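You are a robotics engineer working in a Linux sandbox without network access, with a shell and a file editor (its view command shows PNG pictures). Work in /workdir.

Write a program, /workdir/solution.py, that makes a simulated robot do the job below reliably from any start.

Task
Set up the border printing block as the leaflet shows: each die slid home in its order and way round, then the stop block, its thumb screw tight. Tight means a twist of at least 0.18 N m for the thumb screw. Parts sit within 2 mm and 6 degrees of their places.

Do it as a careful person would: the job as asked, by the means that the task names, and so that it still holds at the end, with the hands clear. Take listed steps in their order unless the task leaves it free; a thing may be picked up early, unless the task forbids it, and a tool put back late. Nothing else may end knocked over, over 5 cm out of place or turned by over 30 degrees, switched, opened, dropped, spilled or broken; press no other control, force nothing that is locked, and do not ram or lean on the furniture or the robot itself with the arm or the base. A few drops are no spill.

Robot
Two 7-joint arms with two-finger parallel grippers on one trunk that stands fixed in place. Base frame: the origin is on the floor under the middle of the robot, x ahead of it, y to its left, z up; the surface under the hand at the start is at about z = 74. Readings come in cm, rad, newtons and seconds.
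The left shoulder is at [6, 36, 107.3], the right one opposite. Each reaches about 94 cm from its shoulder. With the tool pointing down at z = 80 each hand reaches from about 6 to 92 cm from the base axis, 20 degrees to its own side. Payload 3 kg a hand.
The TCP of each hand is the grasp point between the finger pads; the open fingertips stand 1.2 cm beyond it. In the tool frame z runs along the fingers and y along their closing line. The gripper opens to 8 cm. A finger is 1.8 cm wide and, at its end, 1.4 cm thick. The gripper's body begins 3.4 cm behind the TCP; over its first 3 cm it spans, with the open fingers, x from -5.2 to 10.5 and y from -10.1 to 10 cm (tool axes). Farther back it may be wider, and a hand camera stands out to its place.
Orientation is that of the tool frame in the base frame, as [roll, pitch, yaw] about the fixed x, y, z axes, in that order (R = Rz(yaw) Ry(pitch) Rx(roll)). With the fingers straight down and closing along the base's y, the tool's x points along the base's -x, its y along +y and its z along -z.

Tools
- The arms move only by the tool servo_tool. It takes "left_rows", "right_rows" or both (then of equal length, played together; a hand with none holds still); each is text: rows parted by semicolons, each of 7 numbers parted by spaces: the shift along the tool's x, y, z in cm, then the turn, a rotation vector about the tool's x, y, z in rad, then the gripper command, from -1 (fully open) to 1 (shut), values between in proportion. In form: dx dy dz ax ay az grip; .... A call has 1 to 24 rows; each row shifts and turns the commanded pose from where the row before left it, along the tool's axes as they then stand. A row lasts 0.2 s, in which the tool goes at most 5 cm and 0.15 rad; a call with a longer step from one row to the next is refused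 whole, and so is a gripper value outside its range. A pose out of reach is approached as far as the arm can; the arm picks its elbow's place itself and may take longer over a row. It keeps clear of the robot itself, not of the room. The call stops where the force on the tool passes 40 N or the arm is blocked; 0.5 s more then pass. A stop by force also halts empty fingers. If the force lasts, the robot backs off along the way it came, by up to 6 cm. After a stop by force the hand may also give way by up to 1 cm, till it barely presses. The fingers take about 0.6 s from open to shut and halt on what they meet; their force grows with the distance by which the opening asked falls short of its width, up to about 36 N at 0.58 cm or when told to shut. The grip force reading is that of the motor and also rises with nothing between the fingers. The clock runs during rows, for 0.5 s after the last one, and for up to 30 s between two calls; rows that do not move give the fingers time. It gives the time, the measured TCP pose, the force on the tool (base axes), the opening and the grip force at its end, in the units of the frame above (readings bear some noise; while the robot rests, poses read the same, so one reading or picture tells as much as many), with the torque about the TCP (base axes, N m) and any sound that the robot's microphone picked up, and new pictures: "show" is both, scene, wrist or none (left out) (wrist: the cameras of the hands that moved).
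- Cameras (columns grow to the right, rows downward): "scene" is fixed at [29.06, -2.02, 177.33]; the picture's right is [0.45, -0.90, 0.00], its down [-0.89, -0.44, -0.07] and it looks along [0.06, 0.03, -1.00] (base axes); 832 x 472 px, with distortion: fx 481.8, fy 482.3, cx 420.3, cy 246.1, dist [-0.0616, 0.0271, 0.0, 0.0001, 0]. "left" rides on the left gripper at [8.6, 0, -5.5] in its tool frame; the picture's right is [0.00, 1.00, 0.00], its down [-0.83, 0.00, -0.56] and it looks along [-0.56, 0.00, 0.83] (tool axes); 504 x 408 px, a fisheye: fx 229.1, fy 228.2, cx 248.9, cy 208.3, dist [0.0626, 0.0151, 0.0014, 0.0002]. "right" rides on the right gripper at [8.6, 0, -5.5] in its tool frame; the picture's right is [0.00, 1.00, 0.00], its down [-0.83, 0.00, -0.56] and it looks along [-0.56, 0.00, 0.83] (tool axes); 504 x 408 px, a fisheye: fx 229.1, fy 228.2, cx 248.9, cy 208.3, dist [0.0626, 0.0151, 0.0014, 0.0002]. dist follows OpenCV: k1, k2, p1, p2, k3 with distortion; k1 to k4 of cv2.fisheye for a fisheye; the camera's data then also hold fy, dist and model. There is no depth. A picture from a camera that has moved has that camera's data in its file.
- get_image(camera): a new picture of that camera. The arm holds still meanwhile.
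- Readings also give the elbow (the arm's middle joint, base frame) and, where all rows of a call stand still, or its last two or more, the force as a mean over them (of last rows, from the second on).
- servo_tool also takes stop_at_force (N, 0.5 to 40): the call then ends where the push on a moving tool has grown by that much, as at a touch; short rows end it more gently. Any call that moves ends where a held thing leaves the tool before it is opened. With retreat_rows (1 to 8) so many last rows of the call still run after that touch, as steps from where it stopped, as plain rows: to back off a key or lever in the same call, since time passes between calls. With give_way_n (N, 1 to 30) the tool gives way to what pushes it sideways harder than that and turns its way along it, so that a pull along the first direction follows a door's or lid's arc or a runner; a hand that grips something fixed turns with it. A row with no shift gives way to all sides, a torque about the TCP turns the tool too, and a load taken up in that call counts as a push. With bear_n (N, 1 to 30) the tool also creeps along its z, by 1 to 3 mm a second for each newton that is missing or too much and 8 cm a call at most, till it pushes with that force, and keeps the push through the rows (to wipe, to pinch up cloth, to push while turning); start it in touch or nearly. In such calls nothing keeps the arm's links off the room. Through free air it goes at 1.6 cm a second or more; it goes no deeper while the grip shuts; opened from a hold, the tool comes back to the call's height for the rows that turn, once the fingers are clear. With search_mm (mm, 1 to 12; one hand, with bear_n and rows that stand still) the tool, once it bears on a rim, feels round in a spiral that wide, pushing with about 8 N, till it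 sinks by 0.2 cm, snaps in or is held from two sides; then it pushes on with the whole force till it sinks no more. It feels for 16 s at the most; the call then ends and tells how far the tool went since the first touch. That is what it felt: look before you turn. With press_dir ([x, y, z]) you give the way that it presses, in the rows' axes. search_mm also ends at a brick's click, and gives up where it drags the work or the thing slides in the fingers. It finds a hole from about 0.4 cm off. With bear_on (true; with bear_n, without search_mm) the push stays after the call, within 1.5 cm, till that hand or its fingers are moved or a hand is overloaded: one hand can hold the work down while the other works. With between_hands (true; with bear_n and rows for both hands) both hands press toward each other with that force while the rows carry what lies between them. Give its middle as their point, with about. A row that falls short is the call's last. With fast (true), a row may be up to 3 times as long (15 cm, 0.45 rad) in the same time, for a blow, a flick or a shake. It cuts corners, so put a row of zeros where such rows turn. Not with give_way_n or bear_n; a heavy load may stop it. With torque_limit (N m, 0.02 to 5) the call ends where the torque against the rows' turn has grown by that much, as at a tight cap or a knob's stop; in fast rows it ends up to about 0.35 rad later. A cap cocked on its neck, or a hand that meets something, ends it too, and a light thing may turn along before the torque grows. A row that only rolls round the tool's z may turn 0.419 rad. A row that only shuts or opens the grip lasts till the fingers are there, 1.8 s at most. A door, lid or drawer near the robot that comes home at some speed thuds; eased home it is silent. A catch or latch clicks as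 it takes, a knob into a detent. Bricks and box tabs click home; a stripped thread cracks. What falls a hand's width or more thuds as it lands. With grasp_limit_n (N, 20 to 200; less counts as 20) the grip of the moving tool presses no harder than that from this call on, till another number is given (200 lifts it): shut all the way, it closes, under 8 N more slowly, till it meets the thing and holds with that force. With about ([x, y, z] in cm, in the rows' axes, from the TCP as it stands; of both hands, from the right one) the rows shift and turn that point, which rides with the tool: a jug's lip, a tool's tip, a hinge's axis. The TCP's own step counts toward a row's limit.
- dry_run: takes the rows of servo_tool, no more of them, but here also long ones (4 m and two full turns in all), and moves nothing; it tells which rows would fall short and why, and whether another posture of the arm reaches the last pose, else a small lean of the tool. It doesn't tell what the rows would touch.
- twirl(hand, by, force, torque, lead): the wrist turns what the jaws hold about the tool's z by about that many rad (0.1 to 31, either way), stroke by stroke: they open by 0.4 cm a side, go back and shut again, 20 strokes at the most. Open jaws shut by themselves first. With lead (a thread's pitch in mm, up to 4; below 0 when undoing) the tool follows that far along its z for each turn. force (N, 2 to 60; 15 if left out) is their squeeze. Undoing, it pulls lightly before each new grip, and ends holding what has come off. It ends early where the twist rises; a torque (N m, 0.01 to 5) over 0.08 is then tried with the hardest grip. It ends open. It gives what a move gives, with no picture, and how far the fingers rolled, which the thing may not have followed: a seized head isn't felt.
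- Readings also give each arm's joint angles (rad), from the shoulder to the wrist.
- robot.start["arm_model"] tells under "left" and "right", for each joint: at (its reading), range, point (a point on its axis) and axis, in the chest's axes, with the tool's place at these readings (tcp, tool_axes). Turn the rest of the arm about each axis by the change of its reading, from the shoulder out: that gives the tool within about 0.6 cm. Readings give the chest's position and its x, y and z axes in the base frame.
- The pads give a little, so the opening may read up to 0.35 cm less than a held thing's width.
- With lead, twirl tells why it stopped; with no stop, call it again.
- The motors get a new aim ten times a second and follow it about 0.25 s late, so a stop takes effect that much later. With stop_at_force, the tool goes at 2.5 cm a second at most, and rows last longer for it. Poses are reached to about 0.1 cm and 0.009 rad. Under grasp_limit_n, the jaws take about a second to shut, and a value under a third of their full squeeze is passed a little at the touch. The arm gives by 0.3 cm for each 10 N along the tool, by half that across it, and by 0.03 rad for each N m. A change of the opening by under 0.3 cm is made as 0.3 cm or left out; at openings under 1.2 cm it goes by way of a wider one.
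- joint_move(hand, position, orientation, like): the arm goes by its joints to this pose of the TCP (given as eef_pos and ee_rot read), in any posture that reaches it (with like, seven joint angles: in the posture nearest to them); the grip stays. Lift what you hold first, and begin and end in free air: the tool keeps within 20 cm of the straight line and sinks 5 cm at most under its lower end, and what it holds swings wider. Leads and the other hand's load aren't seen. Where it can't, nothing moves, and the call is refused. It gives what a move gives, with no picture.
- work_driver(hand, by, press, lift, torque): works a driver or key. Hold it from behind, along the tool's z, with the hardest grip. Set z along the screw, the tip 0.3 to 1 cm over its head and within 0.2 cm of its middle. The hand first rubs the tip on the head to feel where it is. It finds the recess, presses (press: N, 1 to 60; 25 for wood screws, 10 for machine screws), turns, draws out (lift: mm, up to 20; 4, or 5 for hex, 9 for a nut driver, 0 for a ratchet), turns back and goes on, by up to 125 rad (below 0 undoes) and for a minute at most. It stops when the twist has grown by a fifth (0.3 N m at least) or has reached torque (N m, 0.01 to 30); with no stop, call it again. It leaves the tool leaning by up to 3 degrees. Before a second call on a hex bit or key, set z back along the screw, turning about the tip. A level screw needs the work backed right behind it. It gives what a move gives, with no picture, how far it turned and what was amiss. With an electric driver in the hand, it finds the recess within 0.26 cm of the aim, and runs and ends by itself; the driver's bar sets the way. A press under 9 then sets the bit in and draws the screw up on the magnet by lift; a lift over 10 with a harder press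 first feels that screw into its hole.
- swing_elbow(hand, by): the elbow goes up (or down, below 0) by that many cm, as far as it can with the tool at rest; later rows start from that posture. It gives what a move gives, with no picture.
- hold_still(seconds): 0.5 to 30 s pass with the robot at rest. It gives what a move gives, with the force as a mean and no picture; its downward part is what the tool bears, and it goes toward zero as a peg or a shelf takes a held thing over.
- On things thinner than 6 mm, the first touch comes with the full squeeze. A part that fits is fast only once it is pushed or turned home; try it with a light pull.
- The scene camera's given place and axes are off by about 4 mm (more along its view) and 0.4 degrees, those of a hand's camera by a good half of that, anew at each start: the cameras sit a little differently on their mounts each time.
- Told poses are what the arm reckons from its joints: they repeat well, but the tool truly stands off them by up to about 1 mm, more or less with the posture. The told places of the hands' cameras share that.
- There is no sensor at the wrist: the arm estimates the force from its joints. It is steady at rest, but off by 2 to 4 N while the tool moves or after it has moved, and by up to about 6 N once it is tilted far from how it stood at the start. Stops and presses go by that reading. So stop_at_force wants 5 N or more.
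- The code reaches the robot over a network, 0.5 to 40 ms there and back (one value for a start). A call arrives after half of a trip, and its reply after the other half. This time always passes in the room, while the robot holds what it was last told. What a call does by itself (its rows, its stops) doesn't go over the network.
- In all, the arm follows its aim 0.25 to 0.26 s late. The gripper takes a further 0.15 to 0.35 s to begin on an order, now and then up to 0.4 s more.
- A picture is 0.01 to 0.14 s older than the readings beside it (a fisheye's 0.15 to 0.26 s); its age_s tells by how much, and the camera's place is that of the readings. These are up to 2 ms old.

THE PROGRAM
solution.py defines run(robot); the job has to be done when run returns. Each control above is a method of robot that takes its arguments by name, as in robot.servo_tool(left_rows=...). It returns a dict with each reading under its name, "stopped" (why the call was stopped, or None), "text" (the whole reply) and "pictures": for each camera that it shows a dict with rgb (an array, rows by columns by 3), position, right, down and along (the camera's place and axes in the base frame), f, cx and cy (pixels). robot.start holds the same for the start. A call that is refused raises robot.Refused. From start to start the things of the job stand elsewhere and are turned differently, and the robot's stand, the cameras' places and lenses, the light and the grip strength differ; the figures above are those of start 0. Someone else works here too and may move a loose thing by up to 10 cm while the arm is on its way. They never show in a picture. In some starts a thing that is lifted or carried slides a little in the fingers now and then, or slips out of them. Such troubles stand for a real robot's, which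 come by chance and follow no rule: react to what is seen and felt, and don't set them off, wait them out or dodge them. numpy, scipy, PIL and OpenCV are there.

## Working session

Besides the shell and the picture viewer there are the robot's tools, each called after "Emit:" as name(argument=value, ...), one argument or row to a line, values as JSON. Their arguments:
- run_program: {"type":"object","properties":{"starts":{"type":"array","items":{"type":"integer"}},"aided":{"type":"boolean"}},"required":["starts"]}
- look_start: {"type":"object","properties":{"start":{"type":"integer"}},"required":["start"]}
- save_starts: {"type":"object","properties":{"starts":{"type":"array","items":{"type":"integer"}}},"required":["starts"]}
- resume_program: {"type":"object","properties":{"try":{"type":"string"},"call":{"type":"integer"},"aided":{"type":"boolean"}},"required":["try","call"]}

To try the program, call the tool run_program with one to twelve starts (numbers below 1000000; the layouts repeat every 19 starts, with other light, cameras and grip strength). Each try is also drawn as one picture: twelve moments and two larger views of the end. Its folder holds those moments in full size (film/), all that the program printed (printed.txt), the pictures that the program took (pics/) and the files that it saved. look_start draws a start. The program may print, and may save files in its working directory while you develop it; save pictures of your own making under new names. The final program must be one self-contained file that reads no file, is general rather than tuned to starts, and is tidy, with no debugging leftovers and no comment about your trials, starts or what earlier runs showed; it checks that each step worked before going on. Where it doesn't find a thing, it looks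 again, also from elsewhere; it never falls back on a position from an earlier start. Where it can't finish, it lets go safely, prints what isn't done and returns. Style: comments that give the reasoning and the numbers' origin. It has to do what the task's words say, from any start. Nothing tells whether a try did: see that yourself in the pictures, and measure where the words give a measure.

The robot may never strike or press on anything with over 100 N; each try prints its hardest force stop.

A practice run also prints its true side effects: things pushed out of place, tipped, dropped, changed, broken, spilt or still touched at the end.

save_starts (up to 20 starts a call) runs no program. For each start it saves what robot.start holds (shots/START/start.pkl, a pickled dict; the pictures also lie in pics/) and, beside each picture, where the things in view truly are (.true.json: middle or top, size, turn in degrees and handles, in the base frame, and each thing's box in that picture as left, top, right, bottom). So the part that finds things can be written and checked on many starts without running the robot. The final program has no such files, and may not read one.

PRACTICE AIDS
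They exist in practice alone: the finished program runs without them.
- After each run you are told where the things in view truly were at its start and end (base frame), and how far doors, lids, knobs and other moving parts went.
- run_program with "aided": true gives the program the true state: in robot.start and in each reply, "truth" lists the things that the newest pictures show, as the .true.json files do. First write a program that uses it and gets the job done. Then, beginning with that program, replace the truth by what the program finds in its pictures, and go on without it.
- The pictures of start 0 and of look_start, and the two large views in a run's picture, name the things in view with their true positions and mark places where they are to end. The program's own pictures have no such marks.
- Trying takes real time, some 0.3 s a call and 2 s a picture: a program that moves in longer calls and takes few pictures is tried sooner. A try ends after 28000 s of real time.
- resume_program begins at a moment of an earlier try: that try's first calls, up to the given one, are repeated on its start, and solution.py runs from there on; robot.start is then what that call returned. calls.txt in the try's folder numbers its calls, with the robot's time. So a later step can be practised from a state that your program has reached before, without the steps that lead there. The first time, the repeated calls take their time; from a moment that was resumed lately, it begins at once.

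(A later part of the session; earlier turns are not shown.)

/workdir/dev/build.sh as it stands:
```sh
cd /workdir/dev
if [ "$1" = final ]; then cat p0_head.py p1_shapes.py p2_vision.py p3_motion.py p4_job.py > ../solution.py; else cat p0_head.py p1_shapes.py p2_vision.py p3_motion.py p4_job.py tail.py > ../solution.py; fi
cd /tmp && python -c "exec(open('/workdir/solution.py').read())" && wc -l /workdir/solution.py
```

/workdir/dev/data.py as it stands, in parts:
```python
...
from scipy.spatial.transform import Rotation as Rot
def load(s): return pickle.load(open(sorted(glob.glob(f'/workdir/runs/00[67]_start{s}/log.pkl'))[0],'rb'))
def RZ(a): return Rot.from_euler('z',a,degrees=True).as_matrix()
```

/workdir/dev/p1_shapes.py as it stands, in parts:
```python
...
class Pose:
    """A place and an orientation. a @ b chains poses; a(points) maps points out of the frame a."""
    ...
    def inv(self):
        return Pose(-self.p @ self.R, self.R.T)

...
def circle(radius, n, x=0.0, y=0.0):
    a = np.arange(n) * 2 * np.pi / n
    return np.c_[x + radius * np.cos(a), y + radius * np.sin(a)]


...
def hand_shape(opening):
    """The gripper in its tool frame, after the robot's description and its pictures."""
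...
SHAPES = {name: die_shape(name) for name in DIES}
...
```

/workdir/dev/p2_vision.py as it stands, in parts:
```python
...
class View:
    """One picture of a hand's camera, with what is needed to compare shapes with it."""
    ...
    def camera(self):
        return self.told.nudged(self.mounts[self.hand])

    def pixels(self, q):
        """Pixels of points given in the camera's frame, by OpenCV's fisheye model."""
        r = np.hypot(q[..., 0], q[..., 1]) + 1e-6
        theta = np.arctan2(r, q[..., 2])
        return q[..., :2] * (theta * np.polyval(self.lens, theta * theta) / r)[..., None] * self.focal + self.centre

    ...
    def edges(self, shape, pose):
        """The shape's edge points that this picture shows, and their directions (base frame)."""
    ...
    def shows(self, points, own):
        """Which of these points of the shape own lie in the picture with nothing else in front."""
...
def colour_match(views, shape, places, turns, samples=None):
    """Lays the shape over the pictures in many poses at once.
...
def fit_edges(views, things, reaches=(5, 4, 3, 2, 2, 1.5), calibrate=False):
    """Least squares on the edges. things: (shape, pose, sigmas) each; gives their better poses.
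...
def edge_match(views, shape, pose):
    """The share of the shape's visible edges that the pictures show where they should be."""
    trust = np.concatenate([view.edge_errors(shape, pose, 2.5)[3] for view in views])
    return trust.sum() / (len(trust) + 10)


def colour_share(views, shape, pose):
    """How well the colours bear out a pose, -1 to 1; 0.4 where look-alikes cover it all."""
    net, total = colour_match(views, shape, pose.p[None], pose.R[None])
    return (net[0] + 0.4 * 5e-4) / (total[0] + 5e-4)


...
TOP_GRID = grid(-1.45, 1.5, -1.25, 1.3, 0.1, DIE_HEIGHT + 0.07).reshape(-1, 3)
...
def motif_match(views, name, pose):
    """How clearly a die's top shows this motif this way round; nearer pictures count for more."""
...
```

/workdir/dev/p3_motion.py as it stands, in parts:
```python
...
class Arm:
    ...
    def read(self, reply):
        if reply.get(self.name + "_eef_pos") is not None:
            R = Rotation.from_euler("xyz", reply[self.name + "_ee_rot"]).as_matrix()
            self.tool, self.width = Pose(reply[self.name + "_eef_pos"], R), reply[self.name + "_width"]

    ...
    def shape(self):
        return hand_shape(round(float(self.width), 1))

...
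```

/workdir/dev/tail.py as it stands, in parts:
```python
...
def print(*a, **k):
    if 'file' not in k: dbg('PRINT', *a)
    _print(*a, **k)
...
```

Emit:
run_program(
  starts=[0,3],
  aided=true,
)

```text
start 0: the program ran to its end; ended at 290 s after 173 calls; force stops 0; side effects: none; picture: runs/009_start0/film.png
truly, at the start (base frame, cm): lotus die middle [48.3, -21.5, 76.2], turned 141.0 degrees; fish die middle [40.9, 16.7, 76.2], turned -114.0 degrees; elephant die middle [39.7, -26.4, 76.2], turned 4.0 degrees; leaf die middle [39.2, 1.3, 76.2], turned -129.0 degrees; sun die middle [48.0, 25.8, 76.2], turned 96.0 degrees; stop block middle [63.3, -25.0, 75.5], turned -121.0 degrees; thumb screw middle [38.6, 8.4, 76.1], turned -86.0 degrees; printing block leaflet middle [80.4, -2.1, 87.3], turned -93.0 degrees; die holder middle [49.5, 1.0, 76.0], turned -90.0 degrees; grey project board middle [46.5, 1.0, 74.4], turned -90.0 degrees; screw rest middle [39.5, 29.0, 75.7], turned -90.0 degrees
truly, at the end (base frame, cm): lotus die middle [49.5, 10.4, 77.6], turned -90.0 degrees; fish die middle [49.5, 7.2, 77.6], turned -90.0 degrees; elephant die middle [33.8, -26.3, 76.2], turned 2.0 degrees; leaf die middle [39.2, 1.3, 76.2], turned -129.0 degrees; sun die middle [48.0, 25.8, 76.2], turned 96.0 degrees; stop block middle [63.5, -25.0, 75.5], turned -120.0 degrees; thumb screw middle [38.8, 8.4, 76.1], turned -1.0 degrees; grey project board middle [46.5, 1.0, 74.4], turned -90.0 degrees; die holder middle [49.5, 1.4, 76.0], turned -90.0 degrees; screw rest middle [39.5, 29.0, 75.7], turned -90.0 degrees
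The leaflet shows: lotus, fish, elephant, leaf, sun
Trying again: the right arm was stopped: stopped in row 8 (right hand): the held thing left the tool; the commanded pose is now the measured one
, line 1706, in run
    _run(_R(robot))
    ~~~~^^^^^^^^^^^
  File "solution.py", line 1643, in run
    Job(robot).run()
    ~~~~~~~~~~~~~~^^
  File "solution.py", line 1632, in run
    self.recover()
    ~~~~~~~~~~~~^^
  File "solution.py", line 1671, in g
    t = time.process_time(); r = f(self, *a, **k)
                                 ~^^^^^^^^^^^^^^^
  File "solution.py", line 1621, in recover
    self.let_go(arm)
    ~~~~~~~~~~~^^^^^
  File "solution.py", line 1326, in let_go
    self.fingers(arm, arm.width + 1.4)
    ~~~~~~~~~~~~^^^^^^^^^^^^^^^^^^^^^^
  File "solution.py", line 950, in fingers
    self.note(self.robot.servo_tool(**{arm.name + "_rows": arm.rows([arm.aim])}))
    ~~~~~~~~~^^^^^^^^^^^^^^^^^^^^^^^^^^^^^^^^^^^^^^^^^^^^^^^^^^^^^^^^^^^^^^^^^^^^
  File "solution.py", line 915, in note
    raise Mishap(f"the {name} slipped out")
<run_path>.Mishap: the elephant slipped out

clock 290.3 calls 173 views 45

start 3: the program ran to its end; ended at 536 s after 338 calls; force stops 0; side effects: none; picture: runs/009_start3/film.png
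truly, at the start (base frame, cm): lotus die middle [38.2, -35.6, 76.2], turned -104.0 degrees; fish die middle [29.3, 9.9, 76.1], turned -82.0 degrees; elephant die middle [44.2, -25.6, 76.2], turned 155.0 degrees; leaf die middle [38.1, 9.4, 76.2], turned -120.0 degrees; sun die middle [57.4, -3.3, 76.2], turned 117.0 degrees; stop block middle [56.7, -31.5, 75.5], turned -156.0 degrees; thumb screw middle [59.4, 5.1, 76.1], turned 83.0 degrees; die holder middle [49.5, -4.0, 76.0], turned -90.0 degrees; grey project board middle [46.5, -4.0, 74.4], turned -90.0 degrees; screw rest middle [39.5, 24.0, 75.7], turned -90.0 degrees; printing block leaflet middle [78.2, -5.2, 87.3], turned -84.0 degrees
truly, at the end (base frame, cm): lotus die middle [49.4, 5.7, 77.6], turned -90.0 degrees; fish die middle [49.4, 2.5, 77.6], turned -90.0 degrees; elephant die middle [49.4, -0.7, 77.6], turned -90.0 degrees; leaf die middle [49.4, -3.9, 77.6], turned -90.0 degrees; sun die middle [49.4, -7.2, 77.6], turned 89.0 degrees; stop block middle [56.7, -31.5, 75.5], turned -156.0 degrees; thumb screw middle [59.2, 5.2, 76.1], turned 169.0 degrees; screw rest middle [39.5, 24.0, 75.7], turned -90.0 degrees; grey project board middle [46.5, -4.0, 74.4], turned -90.0 degrees; die holder middle [49.4, -3.3, 76.0], turned -90.0 degrees
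The leaflet shows: lotus, fish, elephant, leaf, sun
Trying again: the elephant sticks in the channel
Trying again: the leaf slipped out
Trying again: no hand gets at the sun
  Job(robot).run()
    ~~~~~~~~~~~~~~^^
  File "solution.py", line 1629, in run
    step(name)
    ~~~~^^^^^^
  File "solution.py", line 1454, in fit_die
    plan = self.approach(name, onward)
  File "solution.py", line 1276, in approach
    plan, yaws = self.plan(name, onward), None
                 ~~~~~~~~~^^^^^^^^^^^^^^
  File "solution.py", line 1671, in g
    t = time.process_time(); r = f(self, *a, **k)
                                 ~^^^^^^^^^^^^^^^
  File "solution.py", line 1262, in plan
    place = self.free_place(arm, name, grasp.tool.inv(), name in DIES and pose.R[2, 2] < -0.5)
  File "solution.py", line 1230, in free_place
    for lean, yaw in itertools.product(leans + [90, -90, 110, -110] * tumbled, (0, 45, -45, 90, -90, 180)):
                                               ~~~~~~~~~~~~~~~~~~~~~^~~~~~~~~
TypeError: can't multiply sequence by non-int of type 'numpy.bool'

clock 536.0 calls 338 views 89
```

```bash
cd /workdir; tail -n +9 runs/009_start0/dev.txt | grep -v "^ " | cut -c1-190 | head -90
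```

```text
[44 70] PRINT The leaflet shows: lotus, fish, elephant, leaf, sun
[44 70] spot v0 lotus [48.26, -21.58, 74.81] [139.9, 0.0, -0.0] ERR [-0.04, -0.08, 0.01] yaw 141.0 tilt 0 1.11 (6.8s)
[44 70] spot v0 fish [40.91, 16.64, 74.79] [-113.8, -0.0, 0.0] ERR [0.01, -0.06, -0.01] yaw -114.0 tilt 0 1.22 (9.0s)
[44 70] spot v0 elephant [39.67, -26.45, 74.81] [4.5, -0.0, 0.0] ERR [-0.03, -0.05, 0.01] yaw 4.0 tilt 0 1.08 (4.1s)
[44 70] spot v0 leaf [39.19, 1.24, 74.79] [-129.1, -0.0, 0.0] ERR [-0.01, -0.06, -0.01] yaw -129.0 tilt 0 1.13 (6.6s)
[44 70] spot v0 sun [48.01, 25.71, 74.79] [-84.6, 0.0, 0.0] ERR [0.01, -0.09, -0.06] yaw 96.0 tilt 0 1.04 (4.5s)
[44 70] spot v0 stop [63.24, -25.14, 75.52] [-121.6, -7.6, -10.2] ERR [-0.05, -0.14, 0.04] yaw -121.0 tilt 15 0.88 (3.4s)
[44 70] spot v0 screw [38.55, 8.32, 76.08] [89.5, -90.0, 179.3] ERR [-0.05, -0.08, -0.02] yaw -86.0 tilt 90 0.73 (4.1s)
[45 70] plan lotus right direct True cost 0.0 open 5.2 tool [48.26, -21.58, 77.36] [139.9, 0.0, 180.0] (0.0s)
[49 104] track v15 True lotus [48.27, -21.48, 74.81] [140.4, -0.0, 0.0] ERR [-0.03, 0.02, 0.01] yaw 141.0 tilt 0 1.14 (0.6s)
[50 104] plan lotus right direct True cost 0.0 open 5.2 tool [48.27, -21.48, 77.36] [140.4, -0.0, -180.0] (0.0s)
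[53 108] track v16 True lotus [48.28, -21.48, 74.81] [140.7, 0.0, 0.0] ERR [-0.02, 0.02, 0.01] yaw 141.0 tilt 0 1.21 (1.2s)
[54 108] plan lotus right direct True cost 0.0 open 5.2 tool [48.28, -21.48, 77.36] [140.7, 0.0, -180.0] (0.0s)
[57 116] grip lotus 2.74 (0.0s)
[59 119] check_grasp v17 lotus [-0.1, 0.02, 2.47] [-0.0, -1.1, 180.0] m 1.10 e 0.30 (0.4s)
[60 119] track_holder v18 holder [49.26, 0.77, 74.8] [-89.8, -0.0, 0.0] ERR [-0.24, -0.21, -0.01] yaw -90.0 tilt 0 c 0.56 e 0.37 (0.6s)
[63 126] check_grasp v19 lotus [-0.01, 0.03, 2.44] [0.0, 0.4, 179.9] m 1.13 e 0.32 (0.4s)
[63 126] track_holder v19 holder [49.5, 0.92, 74.8] [-90.2, -0.0, 0.0] ERR [-0.0, -0.05, -0.01] yaw -90.0 tilt 0 c 0.78 e 0.37 (0.2s)
[65 128] check_grasp v20 lotus [-0.03, 0.02, 2.46] [0.0, 0.5, 179.8] m 1.08 e 0.28 (0.3s)
[65 128] track_holder v20 holder [49.51, 0.91, 74.8] [-90.2, 0.0, 0.0] ERR [0.01, -0.06, -0.01] yaw -90.0 tilt 0 c 0.43 e 0.26 (0.1s)
[71 140] grip lotus 2.74 (0.0s)
[72 140] check_grasp v21 lotus [0.07, 0.06, 2.34] [0.0, 1.1, 179.8] m 1.06 e 0.25 (0.4s)
[72 140] track_holder v21 holder [49.47, 0.94, 74.81] [-90.1, 0.0, 0.0] ERR [-0.03, -0.04, 0.0] yaw -90.0 tilt 0 c 0.35 e 0.28 (0.7s)
[76 148] check_grasp v22 lotus [0.06, 0.03, 2.34] [0.0, 1.3, 179.6] m 1.03 e 0.24 (0.4s)
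[77 148] track_holder v22 holder [49.44, 0.85, 74.82] [-90.0, 0.0, 0.0] ERR [-0.06, -0.13, 0.01] yaw -90.0 tilt 0 c 0.52 e 0.27 (1.5s)
[81 159] check_grasp v24 lotus [0.04, 0.03, 2.35] [0.0, 1.5, 179.5] m 0.98 e 0.23 (0.4s)
[82 159] track_holder v24 holder [49.43, 0.92, 74.82] [-90.1, 0.1, 0.0] ERR [-0.08, -0.05, 0.01] yaw -90.0 tilt 0 c 0.60 e 0.32 (2.5s)
[90 176] track_holder v26 holder [49.43, 1.1, 74.81] [-90.3, 0.2, 0.0] ERR [-0.07, 0.02, 0.0] yaw -90.0 tilt 0 c 0.79 e 0.42 (0.4s)
[90 176] inspect lotus [0.05, 0.0, 0.01] 1.3 (0.7s)
[93 182] plan fish left direct True cost 0.0 open 5.2 tool [40.91, 16.64, 77.34] [66.2, 0.0, 180.0] (0.1s)
[97 186] track v27 True fish [40.82, 16.66, 74.8] [-114.0, 0.0, -0.0] ERR [-0.08, -0.04, 0.0] yaw -114.0 tilt 0 1.24 (0.6s)
[98 186] plan fish left direct True cost 0.0 open 5.2 tool [40.82, 16.66, 77.35] [66.0, -0.0, -180.0] (0.0s)
[101 189] track v28 True fish [40.82, 16.66, 74.79] [-113.8, -0.0, 0.0] ERR [-0.08, -0.04, -0.01] yaw -114.0 tilt 0 1.32 (1.3s)
[102 189] plan fish left direct True cost 0.0 open 5.2 tool [40.82, 16.66, 77.34] [66.2, 0.0, 180.0] (0.0s)
[105 198] grip fish 2.74 (0.0s)
[107 201] check_grasp v29 fish [0.07, -0.01, 2.48] [180.0, -0.3, -179.9] m 1.30 e 0.36 (0.5s)
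[108 201] track_holder v30 holder [48.28, 2.59, 74.81] [-83.2, 0.2, 0.0] ERR [-1.22, 1.51, 0.0] yaw -90.0 tilt 0 c 0.74 e 0.23 (0.6s)
[111 205] check_grasp v31 fish [0.07, -0.04, 2.48] [-179.9, -0.4, -179.8] m 1.21 e 0.37 (0.3s)
[111 205] track_holder v31 holder [49.43, 1.88, 74.82] [-88.5, 0.1, 0.0] ERR [-0.07, 0.81, 0.01] yaw -90.0 tilt 0 c 0.75 e 0.15 (0.1s)
[114 208] check_grasp v32 fish [0.05, -0.03, 2.49] [-179.8, -0.4, -179.7] m 1.22 e 0.36 (0.4s)
[114 208] track_holder v32 holder [49.42, 0.7, 74.81] [-90.4, 0.1, 0.0] ERR [-0.08, -0.38, 0.0] yaw -90.0 tilt 0 c 0.75 e 0.38 (0.2s)
[117 210] check_grasp v33 fish [0.09, -0.04, 2.5] [-179.7, -0.4, -179.7] m 1.21 e 0.37 (0.5s)
[117 210] track_holder v33 holder [49.42, 1.09, 74.81] [-90.5, 0.1, 0.0] ERR [-0.08, 0.01, -0.0] yaw -90.0 tilt 0 c 0.76 e 0.47 (0.2s)
[119 213] check_grasp v34 fish [0.09, -0.03, 2.5] [-179.6, -0.4, -179.7] m 1.17 e 0.32 (0.4s)
[119 213] track_holder v34 holder [49.41, 1.1, 74.8] [-90.4, 0.1, 0.0] ERR [-0.09, 0.02, -0.01] yaw -90.0 tilt 0 c 0.76 e 0.42 (0.2s)
[125 225] grip fish 2.74 (0.0s)
[126 225] check_grasp v35 fish [-0.09, -0.02, 2.52] [-180.0, 2.3, -179.9] m 1.17 e 0.30 (0.5s)
[126 225] track_holder v35 holder [49.42, 1.07, 74.8] [-90.4, 0.1, 0.0] ERR [-0.08, -0.0, -0.01] yaw -90.0 tilt 0 c 0.73 e 0.39 (0.2s)
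[130 233] check_grasp v36 fish [-0.11, -0.06, 2.57] [180.0, 2.4, -179.9] m 1.12 e 0.28 (0.5s)
[131 233] track_holder v36 holder [49.38, 1.07, 74.79] [-90.5, 0.0, 0.1] ERR [-0.02, -0.0, -0.02] yaw -90.0 tilt 0 c 0.70 e 0.34 (1.4s)
[135 244] check_grasp v38 fish [-0.15, -0.06, 2.58] [-179.9, 2.4, -179.9] m 1.16 e 0.29 (0.3s)
[136 244] track_holder v38 holder [49.44, 1.08, 74.8] [-90.5, -0.1, 0.0] ERR [-0.06, 0.01, -0.01] yaw -90.0 tilt 0 c 0.75 e 0.35 (1.6s)
[144 257] track_holder v40 holder [49.36, 1.32, 74.79] [-90.6, -0.1, 0.1] ERR [-0.14, -0.05, -0.02] yaw -90.0 tilt 0 c 0.85 e 0.44 (0.4s)
[144 257] inspect fish [0.07, 0.01, -0.05] 1.4 (0.6s)
[147 262] plan elephant right direct True cost 0.0 open 5.2 tool [39.67, -26.45, 77.36] [4.5, -0.0, -180.0] (0.0s)
[151 266] track v41 True elephant [39.66, -26.42, 74.8] [3.9, -0.0, -0.0] ERR [-0.04, -0.02, -0.0] yaw 4.0 tilt 0 1.05 (0.7s)
[152 266] plan elephant right direct True cost 0.0 open 5.2 tool [39.66, -26.42, 77.35] [3.9, -0.0, 180.0] (0.0s)
[155 270] spot v42 elephant [32.66, -26.37, 74.81] [5.3, 0.0, 0.0] ERR [-0.14, 0.03, 0.01] yaw 6.0 tilt 0 1.25 (0.4s)
[155 270] track v42 False elephant [32.66, -26.37, 74.81] [5.3, 0.0, 0.0] ERR [-0.14, 0.03, 0.01] yaw 6.0 tilt 0 1.25 (1.4s)
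[156 270] dry right hand would fall short: row 3 (row 3: joint 4 at its end (1 is at the shoulder); short by 1.8 cm and 0.0 rad; another posture of the arm reaches the last p
[157 270] plan elephant right direct True cost 1.2 open 5.2 tool [32.87, -26.35, 77.43] [5.3, 15.0, -180.0] (0.0s)
[161 275] track v43 True elephant [32.74, -26.36, 74.79] [5.5, -0.0, 0.0] ERR [-0.06, 0.04, -0.01] yaw 6.0 tilt 0 1.06 (0.6s)
[162 275] dry right hand would fall short: row 2 (row 2: joint 4 at its end (1 is at the shoulder); short by 4.5 cm and 0.0 rad; another posture of the arm reaches the last p
[163 275] plan elephant right direct True cost 1.2 open 5.2 tool [32.95, -26.34, 77.41] [5.5, 15.0, -180.0] (0.0s)
[166 279] track v44 True elephant [32.75, -26.38, 74.81] [5.3, -0.0, -0.0] ERR [-0.05, 0.02, 0.01] yaw 6.0 tilt 0 1.18 (0.8s)
[167 279] dry right hand would fall short: row 2 (row 2: joint 4 at its end (1 is at the shoulder); short by 3.1 cm and 0.0 rad; another posture of the arm reaches the last p
[168 279] plan elephant right direct True cost 1.2 open 5.2 tool [32.95, -26.36, 77.43] [5.3, 15.0, 180.0] (0.0s)
[171 287] grip elephant 2.75 (0.0s)
[172 289] STOPPED servo_tool stopped in row 8 (right hand): the held thing left the tool; the commanded pose is now the measured one {'left_ft_force': [-0.8, -0.3, 0.3], 'left_width': 4.12, 
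[172 289] PRINT Trying again: the right arm was stopped: stopped in row 8 (right hand): the held thing left the tool; the commanded pose is now the measured one
[173 290] PRINT , line 1706, in run
<run_path>.Mishap: the elephant slipped out

[173 290] PRINT clock 290.3 calls 173 views 45
```

```bash
cd /workdir; tail -n +9 runs/009_start3/dev.txt | grep -v "^ " | cut -c1-260 | awk '/elephant/{f=1} f' | tail -n +8 | awk '/plan elephant/{f=1} f' | head -100
```

```text
[134 241] plan elephant right direct True cost 0.0 open 5.2 tool [44.23, -25.59, 77.35] [154.4, 0.0, 179.9] (0.0s)
[138 246] track v39 True elephant [44.14, -25.57, 74.8] [154.5, -0.0, -0.0] ERR [-0.06, 0.03, 0.0] yaw 155.0 tilt 0 0.95 (0.6s)
[139 246] plan elephant right direct True cost 0.0 open 5.2 tool [44.14, -25.57, 77.35] [154.5, -0.0, 180.0] (0.0s)
[142 249] track v40 True elephant [44.17, -25.58, 74.8] [155.0, -0.0, -0.1] ERR [-0.03, 0.02, -0.0] yaw 155.0 tilt 0 1.05 (0.9s)
[143 249] plan elephant right direct True cost 0.0 open 5.2 tool [44.17, -25.58, 77.35] [155.0, -0.0, 179.9] (0.0s)
[146 257] grip elephant 2.72 (0.0s)
[148 260] check_grasp v41 elephant [-0.15, -0.03, 2.51] [-0.0, -1.2, 179.7] m 1.02 e 0.35 (0.4s)
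[149 260] track_holder v42 holder [49.57, -4.09, 74.84] [-89.8, 0.2, -0.1] ERR [0.17, -0.47, 0.03] yaw -90.0 tilt 0 c 0.60 e 0.42 (0.4s)
[152 266] check_grasp v43 elephant [0.02, -0.02, 2.4] [-0.1, -0.2, 179.8] m 0.90 e 0.35 (0.3s)
[152 266] track_holder v43 holder [49.32, -3.71, 74.84] [-90.2, 0.3, -0.1] ERR [-0.07, -0.09, 0.03] yaw -90.0 tilt 0 c 0.79 e 0.39 (0.1s)
[154 269] check_grasp v44 elephant [0.0, 0.0, 2.38] [-0.1, -0.0, 179.9] m 0.90 e 0.32 (0.3s)
[154 269] track_holder v44 holder [49.33, -3.68, 74.84] [-90.2, 0.3, -0.1] ERR [-0.06, -0.06, 0.03] yaw -90.0 tilt 0 c 0.64 e 0.39 (0.1s)
[160 281] grip elephant 2.72 (0.0s)
[161 281] check_grasp v45 elephant [0.04, -0.01, 2.44] [-0.1, 1.4, 179.9] m 0.87 e 0.29 (0.4s)
[161 281] track_holder v45 holder [49.34, -3.73, 74.84] [-90.2, 0.3, -0.1] ERR [-0.06, -0.11, 0.03] yaw -90.0 tilt 0 c 0.55 e 0.36 (0.1s)
[164 287] check_grasp v46 elephant [0.04, 0.01, 2.42] [-0.0, 2.3, 180.0] m 0.88 e 0.32 (0.3s)
[165 287] track_holder v46 holder [49.34, -3.67, 74.85] [-90.3, 0.2, -0.1] ERR [-0.06, -0.05, 0.04] yaw -90.0 tilt 0 c 0.58 e 0.34 (1.2s)
[167 294] STOPPED servo_tool stopped in row 16 (right hand): the force on the tool changed by as much as was asked; the commanded pose now lies on the row's line, as far along as the tool got {'left_ft_force': [1.5, -0.4, -1.7], 'left_width': 8.0, 'right_ft_fo
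[167 294] PRINT Trying again: the elephant sticks in the channel
[170 299] recover  (0.0s)
[171 299] plan elephant right direct True cost 0.0 open 5.2 tool [49.25, -2.97, 78.82] [-90.4, -2.1, 180.0] (0.0s)
[175 302] track v48 True elephant [49.31, -3.03, 76.21] [-90.3, -0.3, -0.0] ERR [-0.09, -0.02, 0.01] yaw -90.0 tilt 0 1.00 (0.5s)
[176 302] plan elephant right direct True cost 0.0 open 5.2 tool [49.31, -3.02, 78.76] [-90.3, -0.3, 180.0] (0.0s)
[179 306] track v49 True elephant [49.31, -3.02, 76.23] [-90.5, 0.1, 0.2] ERR [-0.09, -0.03, 0.03] yaw -90.0 tilt 0 0.99 (0.8s)
[180 306] plan elephant right direct True cost 0.0 open 5.2 tool [49.3, -3.03, 78.78] [-90.5, 0.1, -179.8] (0.0s)
[183 314] grip elephant 2.72 (0.0s)
[184 314] check_grasp v50 elephant [-0.0, -0.01, 2.39] [-0.1, -1.4, 180.0] m 0.93 e 0.19 (0.3s)
[184 314] track_holder v50 holder [49.32, -3.59, 74.85] [-90.4, 0.2, -0.2] ERR [-0.08, 0.03, 0.04] yaw -90.0 tilt 0 c 0.61 e 0.38 (0.1s)
[193 328] track_holder v51 holder [49.3, -3.46, 74.84] [-90.4, 0.2, -0.2] ERR [-0.0, -0.04, 0.03] yaw -90.0 tilt 0 c 0.74 e 0.43 (0.4s)
[193 328] inspect elephant [-0.07, -0.0, 0.01] 1.0 (0.5s)
[194 328] plan leaf right direct True cost 0.0 open 5.2 tool [38.07, 9.37, 77.35] [-119.5, -0.0, -180.0] (0.0s)
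[198 332] track v52 True leaf [38.0, 9.49, 74.79] [-119.8, -0.0, 0.0] ERR [-0.1, 0.09, -0.01] yaw -120.0 tilt 0 1.04 (0.7s)
[199 332] plan leaf right direct True cost 0.0 open 5.2 tool [38.0, 9.49, 77.34] [-119.8, -0.0, -180.0] (0.0s)
[202 336] track v53 True leaf [38.03, 9.46, 74.79] [-119.6, -0.1, 0.0] ERR [-0.07, 0.07, -0.01] yaw -120.0 tilt 0 1.26 (0.9s)
[203 336] plan leaf right direct True cost 0.0 open 5.2 tool [38.03, 9.47, 77.34] [-119.6, -0.1, -180.0] (0.0s)
[206 344] grip leaf 2.71 (0.0s)
[208 347] check_grasp v54 leaf [0.09, -0.02, 2.34] [-0.1, 1.7, -179.9] m 1.26 e 0.38 (0.3s)
[209 347] track_holder v55 holder [49.52, -3.83, 74.84] [-90.3, 0.2, -0.2] ERR [0.22, -0.41, 0.03] yaw -90.0 tilt 0 c 0.48 e 0.33 (0.3s)
[211 349] STOPPED servo_tool stopped in row 4 (right hand): the held thing left the tool; the commanded pose is now the measured one {'left_ft_force': [1.0, 1.0, -2.1], 'left_width': 8.0, 'right_ft_force': [0.9, 0.8, 0.8], 'right_width': 0.0}
[211 349] PRINT Trying again: the leaf slipped out
[214 354] recover  (0.0s)
[215 354] plan leaf right direct True cost 0.0 open 5.2 tool [41.66, 2.74, 83.35] [-110.4, -1.1, 179.4] (0.0s)
[219 357] spot v56 leaf [39.31, 7.06, 74.8] [-117.7, -0.0, -0.0] ERR [-0.09, 0.06, -0.0] yaw -117.0 tilt 0 1.00 (0.7s)
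[219 357] track v56 False leaf [39.31, 7.06, 74.8] [-117.7, -0.0, -0.0] ERR [-0.09, 0.06, -0.0] yaw -117.0 tilt 0 1.00 (1.2s)
[220 357] plan leaf right direct True cost 0.0 open 5.2 tool [39.31, 7.06, 77.35] [-117.7, -0.0, 180.0] (0.0s)
[224 361] track v57 True leaf [39.34, 7.05, 74.8] [-116.4, -0.0, 0.0] ERR [-0.06, 0.05, -0.0] yaw -117.0 tilt 0 1.01 (0.5s)
[225 361] plan leaf right direct True cost 0.0 open 5.2 tool [39.34, 7.05, 77.35] [-116.4, -0.0, -180.0] (0.0s)
[228 364] track v58 True leaf [39.37, 7.05, 74.79] [-116.5, -0.0, -0.0] ERR [-0.03, 0.05, -0.01] yaw -117.0 tilt 0 1.28 (0.7s)
[229 364] plan leaf right direct True cost 0.0 open 5.2 tool [39.37, 7.05, 77.34] [-116.5, -0.0, 180.0] (0.0s)
[232 372] grip leaf 2.72 (0.0s)
[234 375] check_grasp v59 leaf [-0.0, -0.03, 2.46] [0.0, 1.6, -179.9] m 1.26 e 0.37 (0.3s)
[235 375] track_holder v60 holder [49.54, -3.88, 74.84] [-90.1, 0.2, -0.2] ERR [0.24, -0.46, 0.03] yaw -90.0 tilt 0 c 0.56 e 0.35 (0.4s)
[238 379] check_grasp v61 leaf [0.02, -0.05, 2.46] [0.0, 0.6, -179.8] m 0.85 e 0.34 (0.4s)
[238 379] track_holder v61 holder [49.27, -3.51, 74.84] [-90.4, 0.2, -0.2] ERR [-0.02, -0.09, 0.03] yaw -90.0 tilt 0 c 0.77 e 0.41 (0.1s)
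[240 382] check_grasp v62 leaf [-0.01, -0.03, 2.44] [0.0, 0.6, -179.7] m 0.99 e 0.35 (0.3s)
[240 382] track_holder v62 holder [49.28, -3.51, 74.84] [-90.5, 0.3, -0.2] ERR [-0.01, -0.09, 0.03] yaw -90.0 tilt 0 c 0.65 e 0.38 (0.1s)
[246 394] grip leaf 2.72 (0.0s)
[247 394] check_grasp v63 leaf [0.11, 0.0, 2.42] [-0.1, 1.3, -179.9] m 0.92 e 0.29 (0.3s)
[247 394] track_holder v63 holder [49.26, -3.54, 74.84] [-90.4, 0.3, -0.2] ERR [-0.03, -0.12, 0.03] yaw -90.0 tilt 0 c 0.54 e 0.36 (0.1s)
[250 400] check_grasp v64 leaf [0.08, -0.01, 2.45] [-0.1, 1.7, -179.9] m 0.94 e 0.32 (0.3s)
[251 400] track_holder v64 holder [49.31, -3.49, 74.85] [-90.3, 0.3, -0.2] ERR [0.02, -0.07, 0.04] yaw -90.0 tilt 0 c 0.60 e 0.33 (1.2s)
[259 413] track_holder v66 holder [49.3, -3.32, 74.85] [-90.4, 0.2, -0.2] ERR [-0.1, -0.0, 0.04] yaw -90.0 tilt 0 c 0.74 e 0.44 (0.4s)
[259 413] inspect leaf [0.0, 0.01, -0.01] 0.6 (0.5s)
[260 413] plan sun right direct True cost 0.0 open 5.2 tool [57.39, -3.28, 77.35] [-63.2, 0.0, -180.0] (0.0s)
[264 416] track v67 True sun [57.36, -3.23, 74.8] [-63.0, 0.0, 0.0] ERR [-0.04, 0.07, -0.05] yaw 117.0 tilt 0 0.89 (0.5s)
[265 416] plan sun right direct True cost 0.0 open 5.2 tool [57.36, -3.23, 77.35] [-63.0, 0.0, -180.0] (0.0s)
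[268 420] track v68 True sun [57.35, -3.19, 74.79] [-63.4, -0.0, -0.0] ERR [-0.05, 0.11, -0.06] yaw 117.0 tilt 0 0.86 (0.8s)
[269 420] plan sun right direct True cost 0.0 open 5.2 tool [57.35, -3.19, 77.34] [-63.4, -0.0, 180.0] (0.0s)
[272 428] grip sun 2.72 (0.0s)
[274 432] check_grasp v69 sun [-0.15, -0.02, 2.48] [-0.1, -0.1, -179.9] m 0.80 e 0.33 (0.3s)
[275 432] track_holder v70 holder [49.49, -3.73, 74.85] [-90.2, 0.2, -0.2] ERR [0.1, -0.41, 0.04] yaw -90.0 tilt 0 c 0.53 e 0.39 (0.4s)
[278 435] check_grasp v71 sun [-0.13, -0.03, 2.43] [0.1, 0.4, -179.9] m 0.76 e 0.36 (0.3s)
[278 435] track_holder v71 holder [49.29, -3.45, 74.85] [-90.3, 0.3, -0.2] ERR [-0.1, -0.13, 0.04] yaw -90.0 tilt 0 c 0.77 e 0.41 (0.1s)
[280 438] check_grasp v72 sun [-0.13, -0.02, 2.46] [0.1, 0.5, -179.9] m 0.76 e 0.34 (0.3s)
[280 438] track_holder v72 holder [49.32, -3.43, 74.85] [-90.4, 0.3, -0.2] ERR [-0.08, -0.12, 0.04] yaw -90.0 tilt 0 c 0.63 e 0.36 (0.1s)
[286 450] grip sun 2.72 (0.0s)
[287 450] check_grasp v73 sun [-0.02, -0.02, 2.35] [0.0, 0.9, -179.8] m 0.87 e 0.31 (0.3s)
[287 450] track_holder v73 holder [49.31, -3.41, 74.85] [-90.4, 0.3, -0.2] ERR [-0.08, -0.1, 0.04] yaw -90.0 tilt 0 c 0.61 e 0.32 (0.1s)
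[291 457] check_grasp v74 sun [-0.05, -0.02, 2.32] [0.1, 0.9, -179.9] m 0.66 e 0.31 (0.3s)
[292 457] track_holder v74 holder [49.34, -3.4, 74.87] [-90.2, 0.4, -0.2] ERR [-0.06, -0.09, 0.06] yaw -90.0 tilt 0 c 0.56 e 0.33 (1.0s)
[300 470] track_holder v76 holder [49.33, -3.34, 74.86] [-90.4, 0.3, -0.2] ERR [-0.06, -0.02, 0.05] yaw -90.0 tilt 0 c 0.78 e 0.47 (0.4s)
[300 470] inspect sun [0.13, 0.03, 0.07] 1.1 (0.5s)
[301 470] plan sun right direct True cost 0.0 open 5.2 tool [49.36, -7.2, 78.86] [-90.5, -0.8, 179.7] (0.0s)
[305 474] track v77 True sun [49.36, -7.14, 77.64] [1.0, -17.3, 11.7] ERR [-0.42, -0.22, 1.3] yaw 89.0 tilt 0 0.89 (0.5s)
[306 474] plan sun right direct True cost 0.0 open 5.2 tool [48.63, -7.67, 80.02] [1.0, -17.3, -168.3] (0.0s)
[310 481] track v78 True sun [48.65, -7.02, 75.31] [90.0, -1.4, 6.5] ERR [-0.59, 0.14, -0.95] yaw 89.0 tilt 0 0.91 (0.7s)
[310 481] plan None (0.4s)
[310 481] PRINT Trying again: no hand gets at the sun
[312 484] recover  (0.0s)
[312 484] plan None (0.4s)
[316 489] spot v79 sun unknown (2.6s)
[316 489] track v79 False sun unknown (3.0s)
[331 514] track_holder v80 holder [49.4, -3.4, 74.84] [-90.1, 0.0, -0.3] ERR [0.01, -0.08, 0.03] yaw -90.0 tilt 0 c 0.58 e 0.43 (2.7s)
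[331 514] spot v80 stop [56.76, -31.46, 75.52] [-156.7, 0.0, 0.1] ERR [0.06, 0.04, 0.04] yaw -156.0 tilt 0 0.95 (2.6s)
[331 514] spot v80 screw [59.14, 5.18, 76.09] [-101.5, -90.0, -179.4] ERR [-0.06, -0.02, -0.01] yaw 169.0 tilt 90 0.78 (3.5s)
[331 514] spot v80 sun [16.76, 9.12, 74.41] [-180.0, -17.4, -9.7] ERR [-32.24, 16.1, -1.91] yaw 89.0 tilt 0 0.91 (7.4s)
[331 514] search  (16.4s)
[332 514] plan sun right direct True cost 0.0 open 5.2 tool [17.51, 8.7, 76.81] [0.0, 17.4, -170.3] (0.0s)
[333 514] dry right hand would fall short: row 1 (row 1: joint 1 at its end (1 is at the shoulder); short by 2.8 cm and 0.052 rad; another posture of the arm reaches the last
[334 514] dry right hand would fall short: row 1 (row 1: joint 1 at its end (1 is at the shoulder); short by 2.8 cm and 0.017 rad; another posture of the arm reaches the last
```

```bash
cd /workdir; cat > dev/lab.py <<'E'
"""Offline helpers: rebuild logged views, draw overlays."""
import os; os.environ['OMP_NUM_THREADS']='1'
import pickle, glob
exec(''.join(open('/workdir/dev/%s.py' % n).read() for n in ('p0_head','p1_shapes','p2_vision','p3_motion','p4_job')))
_C={}
def log(run):
    if run not in _C:
        d=run if os.path.isdir(run) else '/workdir/runs/'+run
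        _C[run]=pickle.load(open(d+'/views.pkl','rb'))
    return _C[run]
def V(run,i,things=None,mounts=None):
    e=log(run)[i]
    rgb=cv2.imdecode(e['rgb'],1)
    p,R=e['told']
    pic=dict(rgb=rgb,position=p,right=R[:,0],down=R[:,1],along=R[:,2],f=e['focal'][0],fy=e['focal'][1],cx=e['centre'][0],cy=e['centre'][1],dist=e['lens'][:-1][::-1])
    th=things if things is not None else {n:Pose(*a) for n,a in e['things'].items()}
    v=View(pic,e['hand'],[(hand_shape(round(float(w),1)),Pose(p,R)) for p,R,w in e['tools']],mounts if mounts is not None else dict(log(run)[-1]['mounts']),th)
    v.e=e
    return v
NM={'stop block':'stop','thumb screw':'screw','die holder':'holder','screw rest':'rest','grey project board':'mat','printing block leaflet':'leaflet'}
def ps(p): return '%s %s' % (np.round(p.p,2).tolist(), np.round(Rotation.from_matrix(p.R).as_euler('ZYX', degrees=True), 1).tolist())
def draw(v,items=(),at=None,r=70,k=3,label=''):
    im=cv2.resize(np.uint8(v.rgb),None,fx=k,fy=k,interpolation=cv2.INTER_CUBIC)
    cols=[(0,255,0),(255,0,255),(0,255,255),(255,255,0),(255,0,0)]
    for j,(n,pose) in enumerate(items):
        pts,_=v.edges(SHAPES[n],pose)
        for u in (v.pixels(v.camera.inv()(pts))+0.5)*k-0.5:
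            cv2.circle(im,tuple(int(round(c)) for c in u),1,cols[j%5],-1)
    if at is not None:
        u=v.pixels(v.camera.inv()(np.array([at],float)))[0]
        im=cv2.getRectSubPix(im,(2*r*k,2*r*k),(float(u[0]*k),float(u[1]*k)))
    cv2.putText(im,label,(4,16),0,0.5,(255,255,255),1)
    return im
def sheet(ims,path='/tmp/o.png',cols=3):
    h=max(i.shape[0] for i in ims); w=max(i.shape[1] for i in ims)
    ims=[cv2.copyMakeBorder(i,0,h-i.shape[0],0,w-i.shape[1],0) for i in ims]
    while len(ims)%cols: ims.append(np.zeros_like(ims[0]))
    cv2.imwrite(path,np.vstack([np.hstack(ims[i:i+cols]) for i in range(0,len(ims),cols)])[...,::-1])
E
cat > /tmp/a.py <<'E'
exec(open('/workdir/dev/lab.py').read())
r='009_start3'
ims=[]
for i in (76,77,78):
    v=V(r,i); nx=V(r,i+1)
    ims.append(draw(v,[('sun',nx.things['sun'])],at=(49.4,-7,78),label=str(i)))
v=V('009_start0',30); ims.append(draw(v,[('holder',V('009_start0',31).things['holder'])],at=(49.4,1,76),label='30'))
for i in range(80,88):
    v=V(r,i); u=v.pixels(v.camera.inv()(np.array([[16.76,9.12,76.]])))[0]; print(i,u, v.shows(np.array([[16.76,9.12,76.]]),None))
ims.append(draw(V(r,84),[('sun',V(r,88).things['sun'])],at=(16.76,9.12,76),label='84'))
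ims.append(draw(V(r,87),[('sun',V(r,88).things['sun'])],at=(16.76,9.12,76),label='87'))
sheet(ims)
E
python /tmp/a.py; grep STOPPED runs/009_start3/dev.txt | cut -c200-
```

```text
80 [  94.62871322 -132.50506482] [False]
81 [ 396.02119913 -139.87239653] [False]
82 [ 242.97268209 -158.63445953] [False]
83 [504.1802966  -88.55968032] [False]
84 [243.4294445  -22.74148168] [False]
85 [491.09088332  27.66144184] [False]
86 [100.1814415   -2.46972704] [False]
87 [392.18416081  -9.46126864] [False]
ft_force': [1.5, -0.4, -1.7], 'left_width': 8.0, 'right_ft_force': [1.4, 0.2, 5.7], 'right_width': 2.72}
orce': [0.9, 0.8, 0.8], 'right_width': 0.0}
```

View /tmp/o.png

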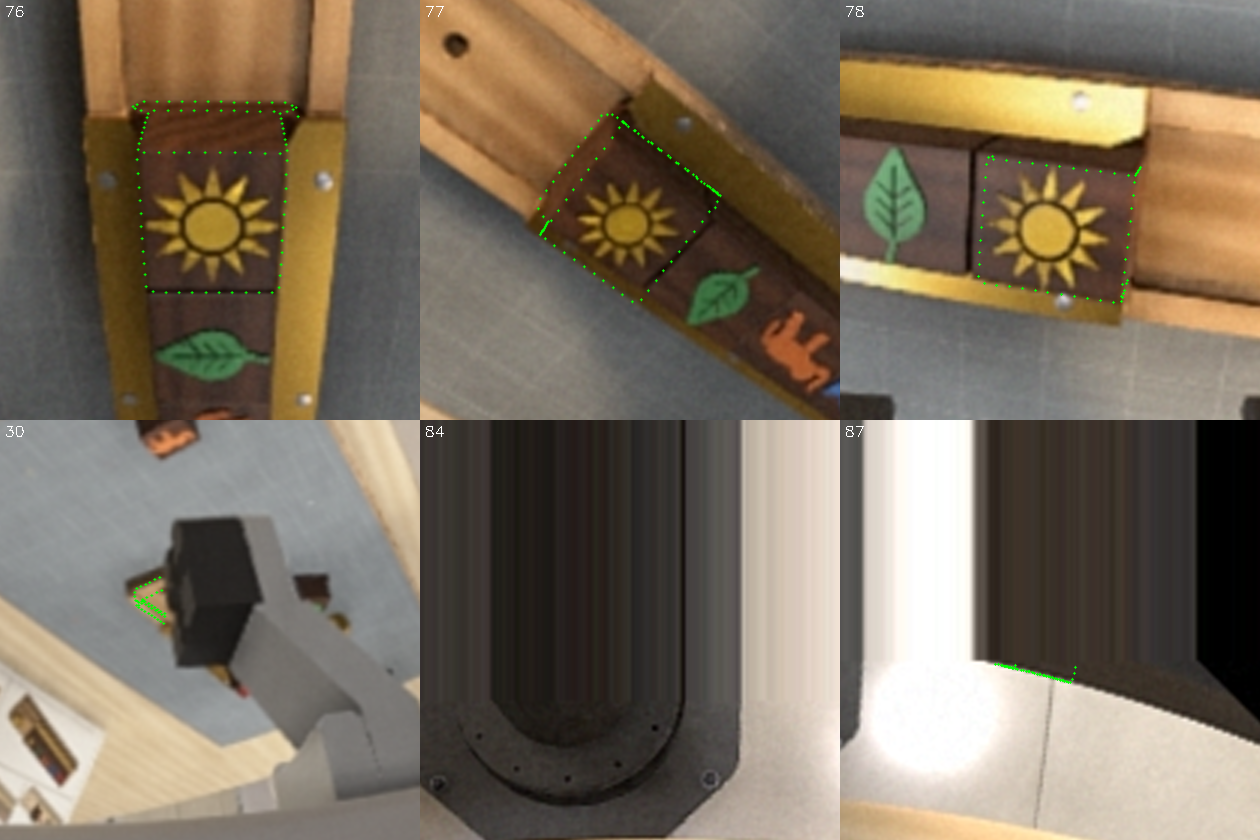

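```bash
cd /workdir; cat > /tmp/a.py <<'E'
exec(open('/workdir/dev/lab.py').read())
r='009_start3'
th=V(r,88).things
vs=[V(r,i,th) for i in range(80,88)]
p=th['sun']; s=SHAPES['sun']
print(colour_share(vs,s,p),edge_match(vs,s,p),motif_match(vs,'sun',p))
for v in vs:
    print(colour_match([v],s,p.p[None],p.R[None]), len(v.edges(s,p)[0]), v.shows(p(TOP_GRID),s).mean())
good=V(r,77).things['sun']
for i in (76,77,78):
    v=V(r,i); 
    for p in (good,V(r,i+1).things['sun']):
        p2=fit_edges([v],[(s,p,(0.3,0.06,0.03,0.003,0.003,0.03))])[0]
        print(i,ps(p2),np.round([colour_share([v],s,p2),edge_match([v],s,p2),motif_match([v],'sun',p2)],2))
print({k:v for k,v in log(r)[78]['truth']['sun'].items()})
E
python /tmp/a.py
```

```text
0.45675173574124367 0.6301587957654062 0.008498551092837245
(array([0.]), array([0.])) 0 0.0
(array([0.]), array([0.])) 0 0.0
(array([0.]), array([0.])) 0 0.0
(array([0.]), array([0.])) 0 0.0
(array([0.]), array([0.])) 0 0.0
(array([0.]), array([0.])) 0 0.0
(array([0.00275504]), array([0.00558118])) 47 0.5487179487179488
(array([0.00037688]), array([0.00121364])) 57 0.15
76 [49.34, -7.23, 76.32] [-90.5, -0.8, -0.3] [0.49 0.32 0.67]
76 [49.34, -7.23, 76.32] [-90.5, -0.8, -0.3] [0.49 0.32 0.67]
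77 [49.37, -7.25, 76.32] [-91.2, -0.8, -0.3] [0.58 0.21 0.63]
77 [49.35, -7.13, 77.64] [-0.1, -17.0, 12.0] [0.56 0.23 0.59]
78 [49.32, -7.23, 76.29] [-90.4, -0.7, -0.2] [0.31 0.38 0.71]
78 [48.68, -7.03, 75.31] [89.9, -1.4, 6.5] [0.43 0.33 0.68]
{'name': 'sun die', 'centre': [49.4, -7.2, 77.6], 'size': [3.2, 3.8, 2.9], 'yaw': 89.0, 'tilt': 0, 'foot_top_z': [76.2, 79.1]}
```

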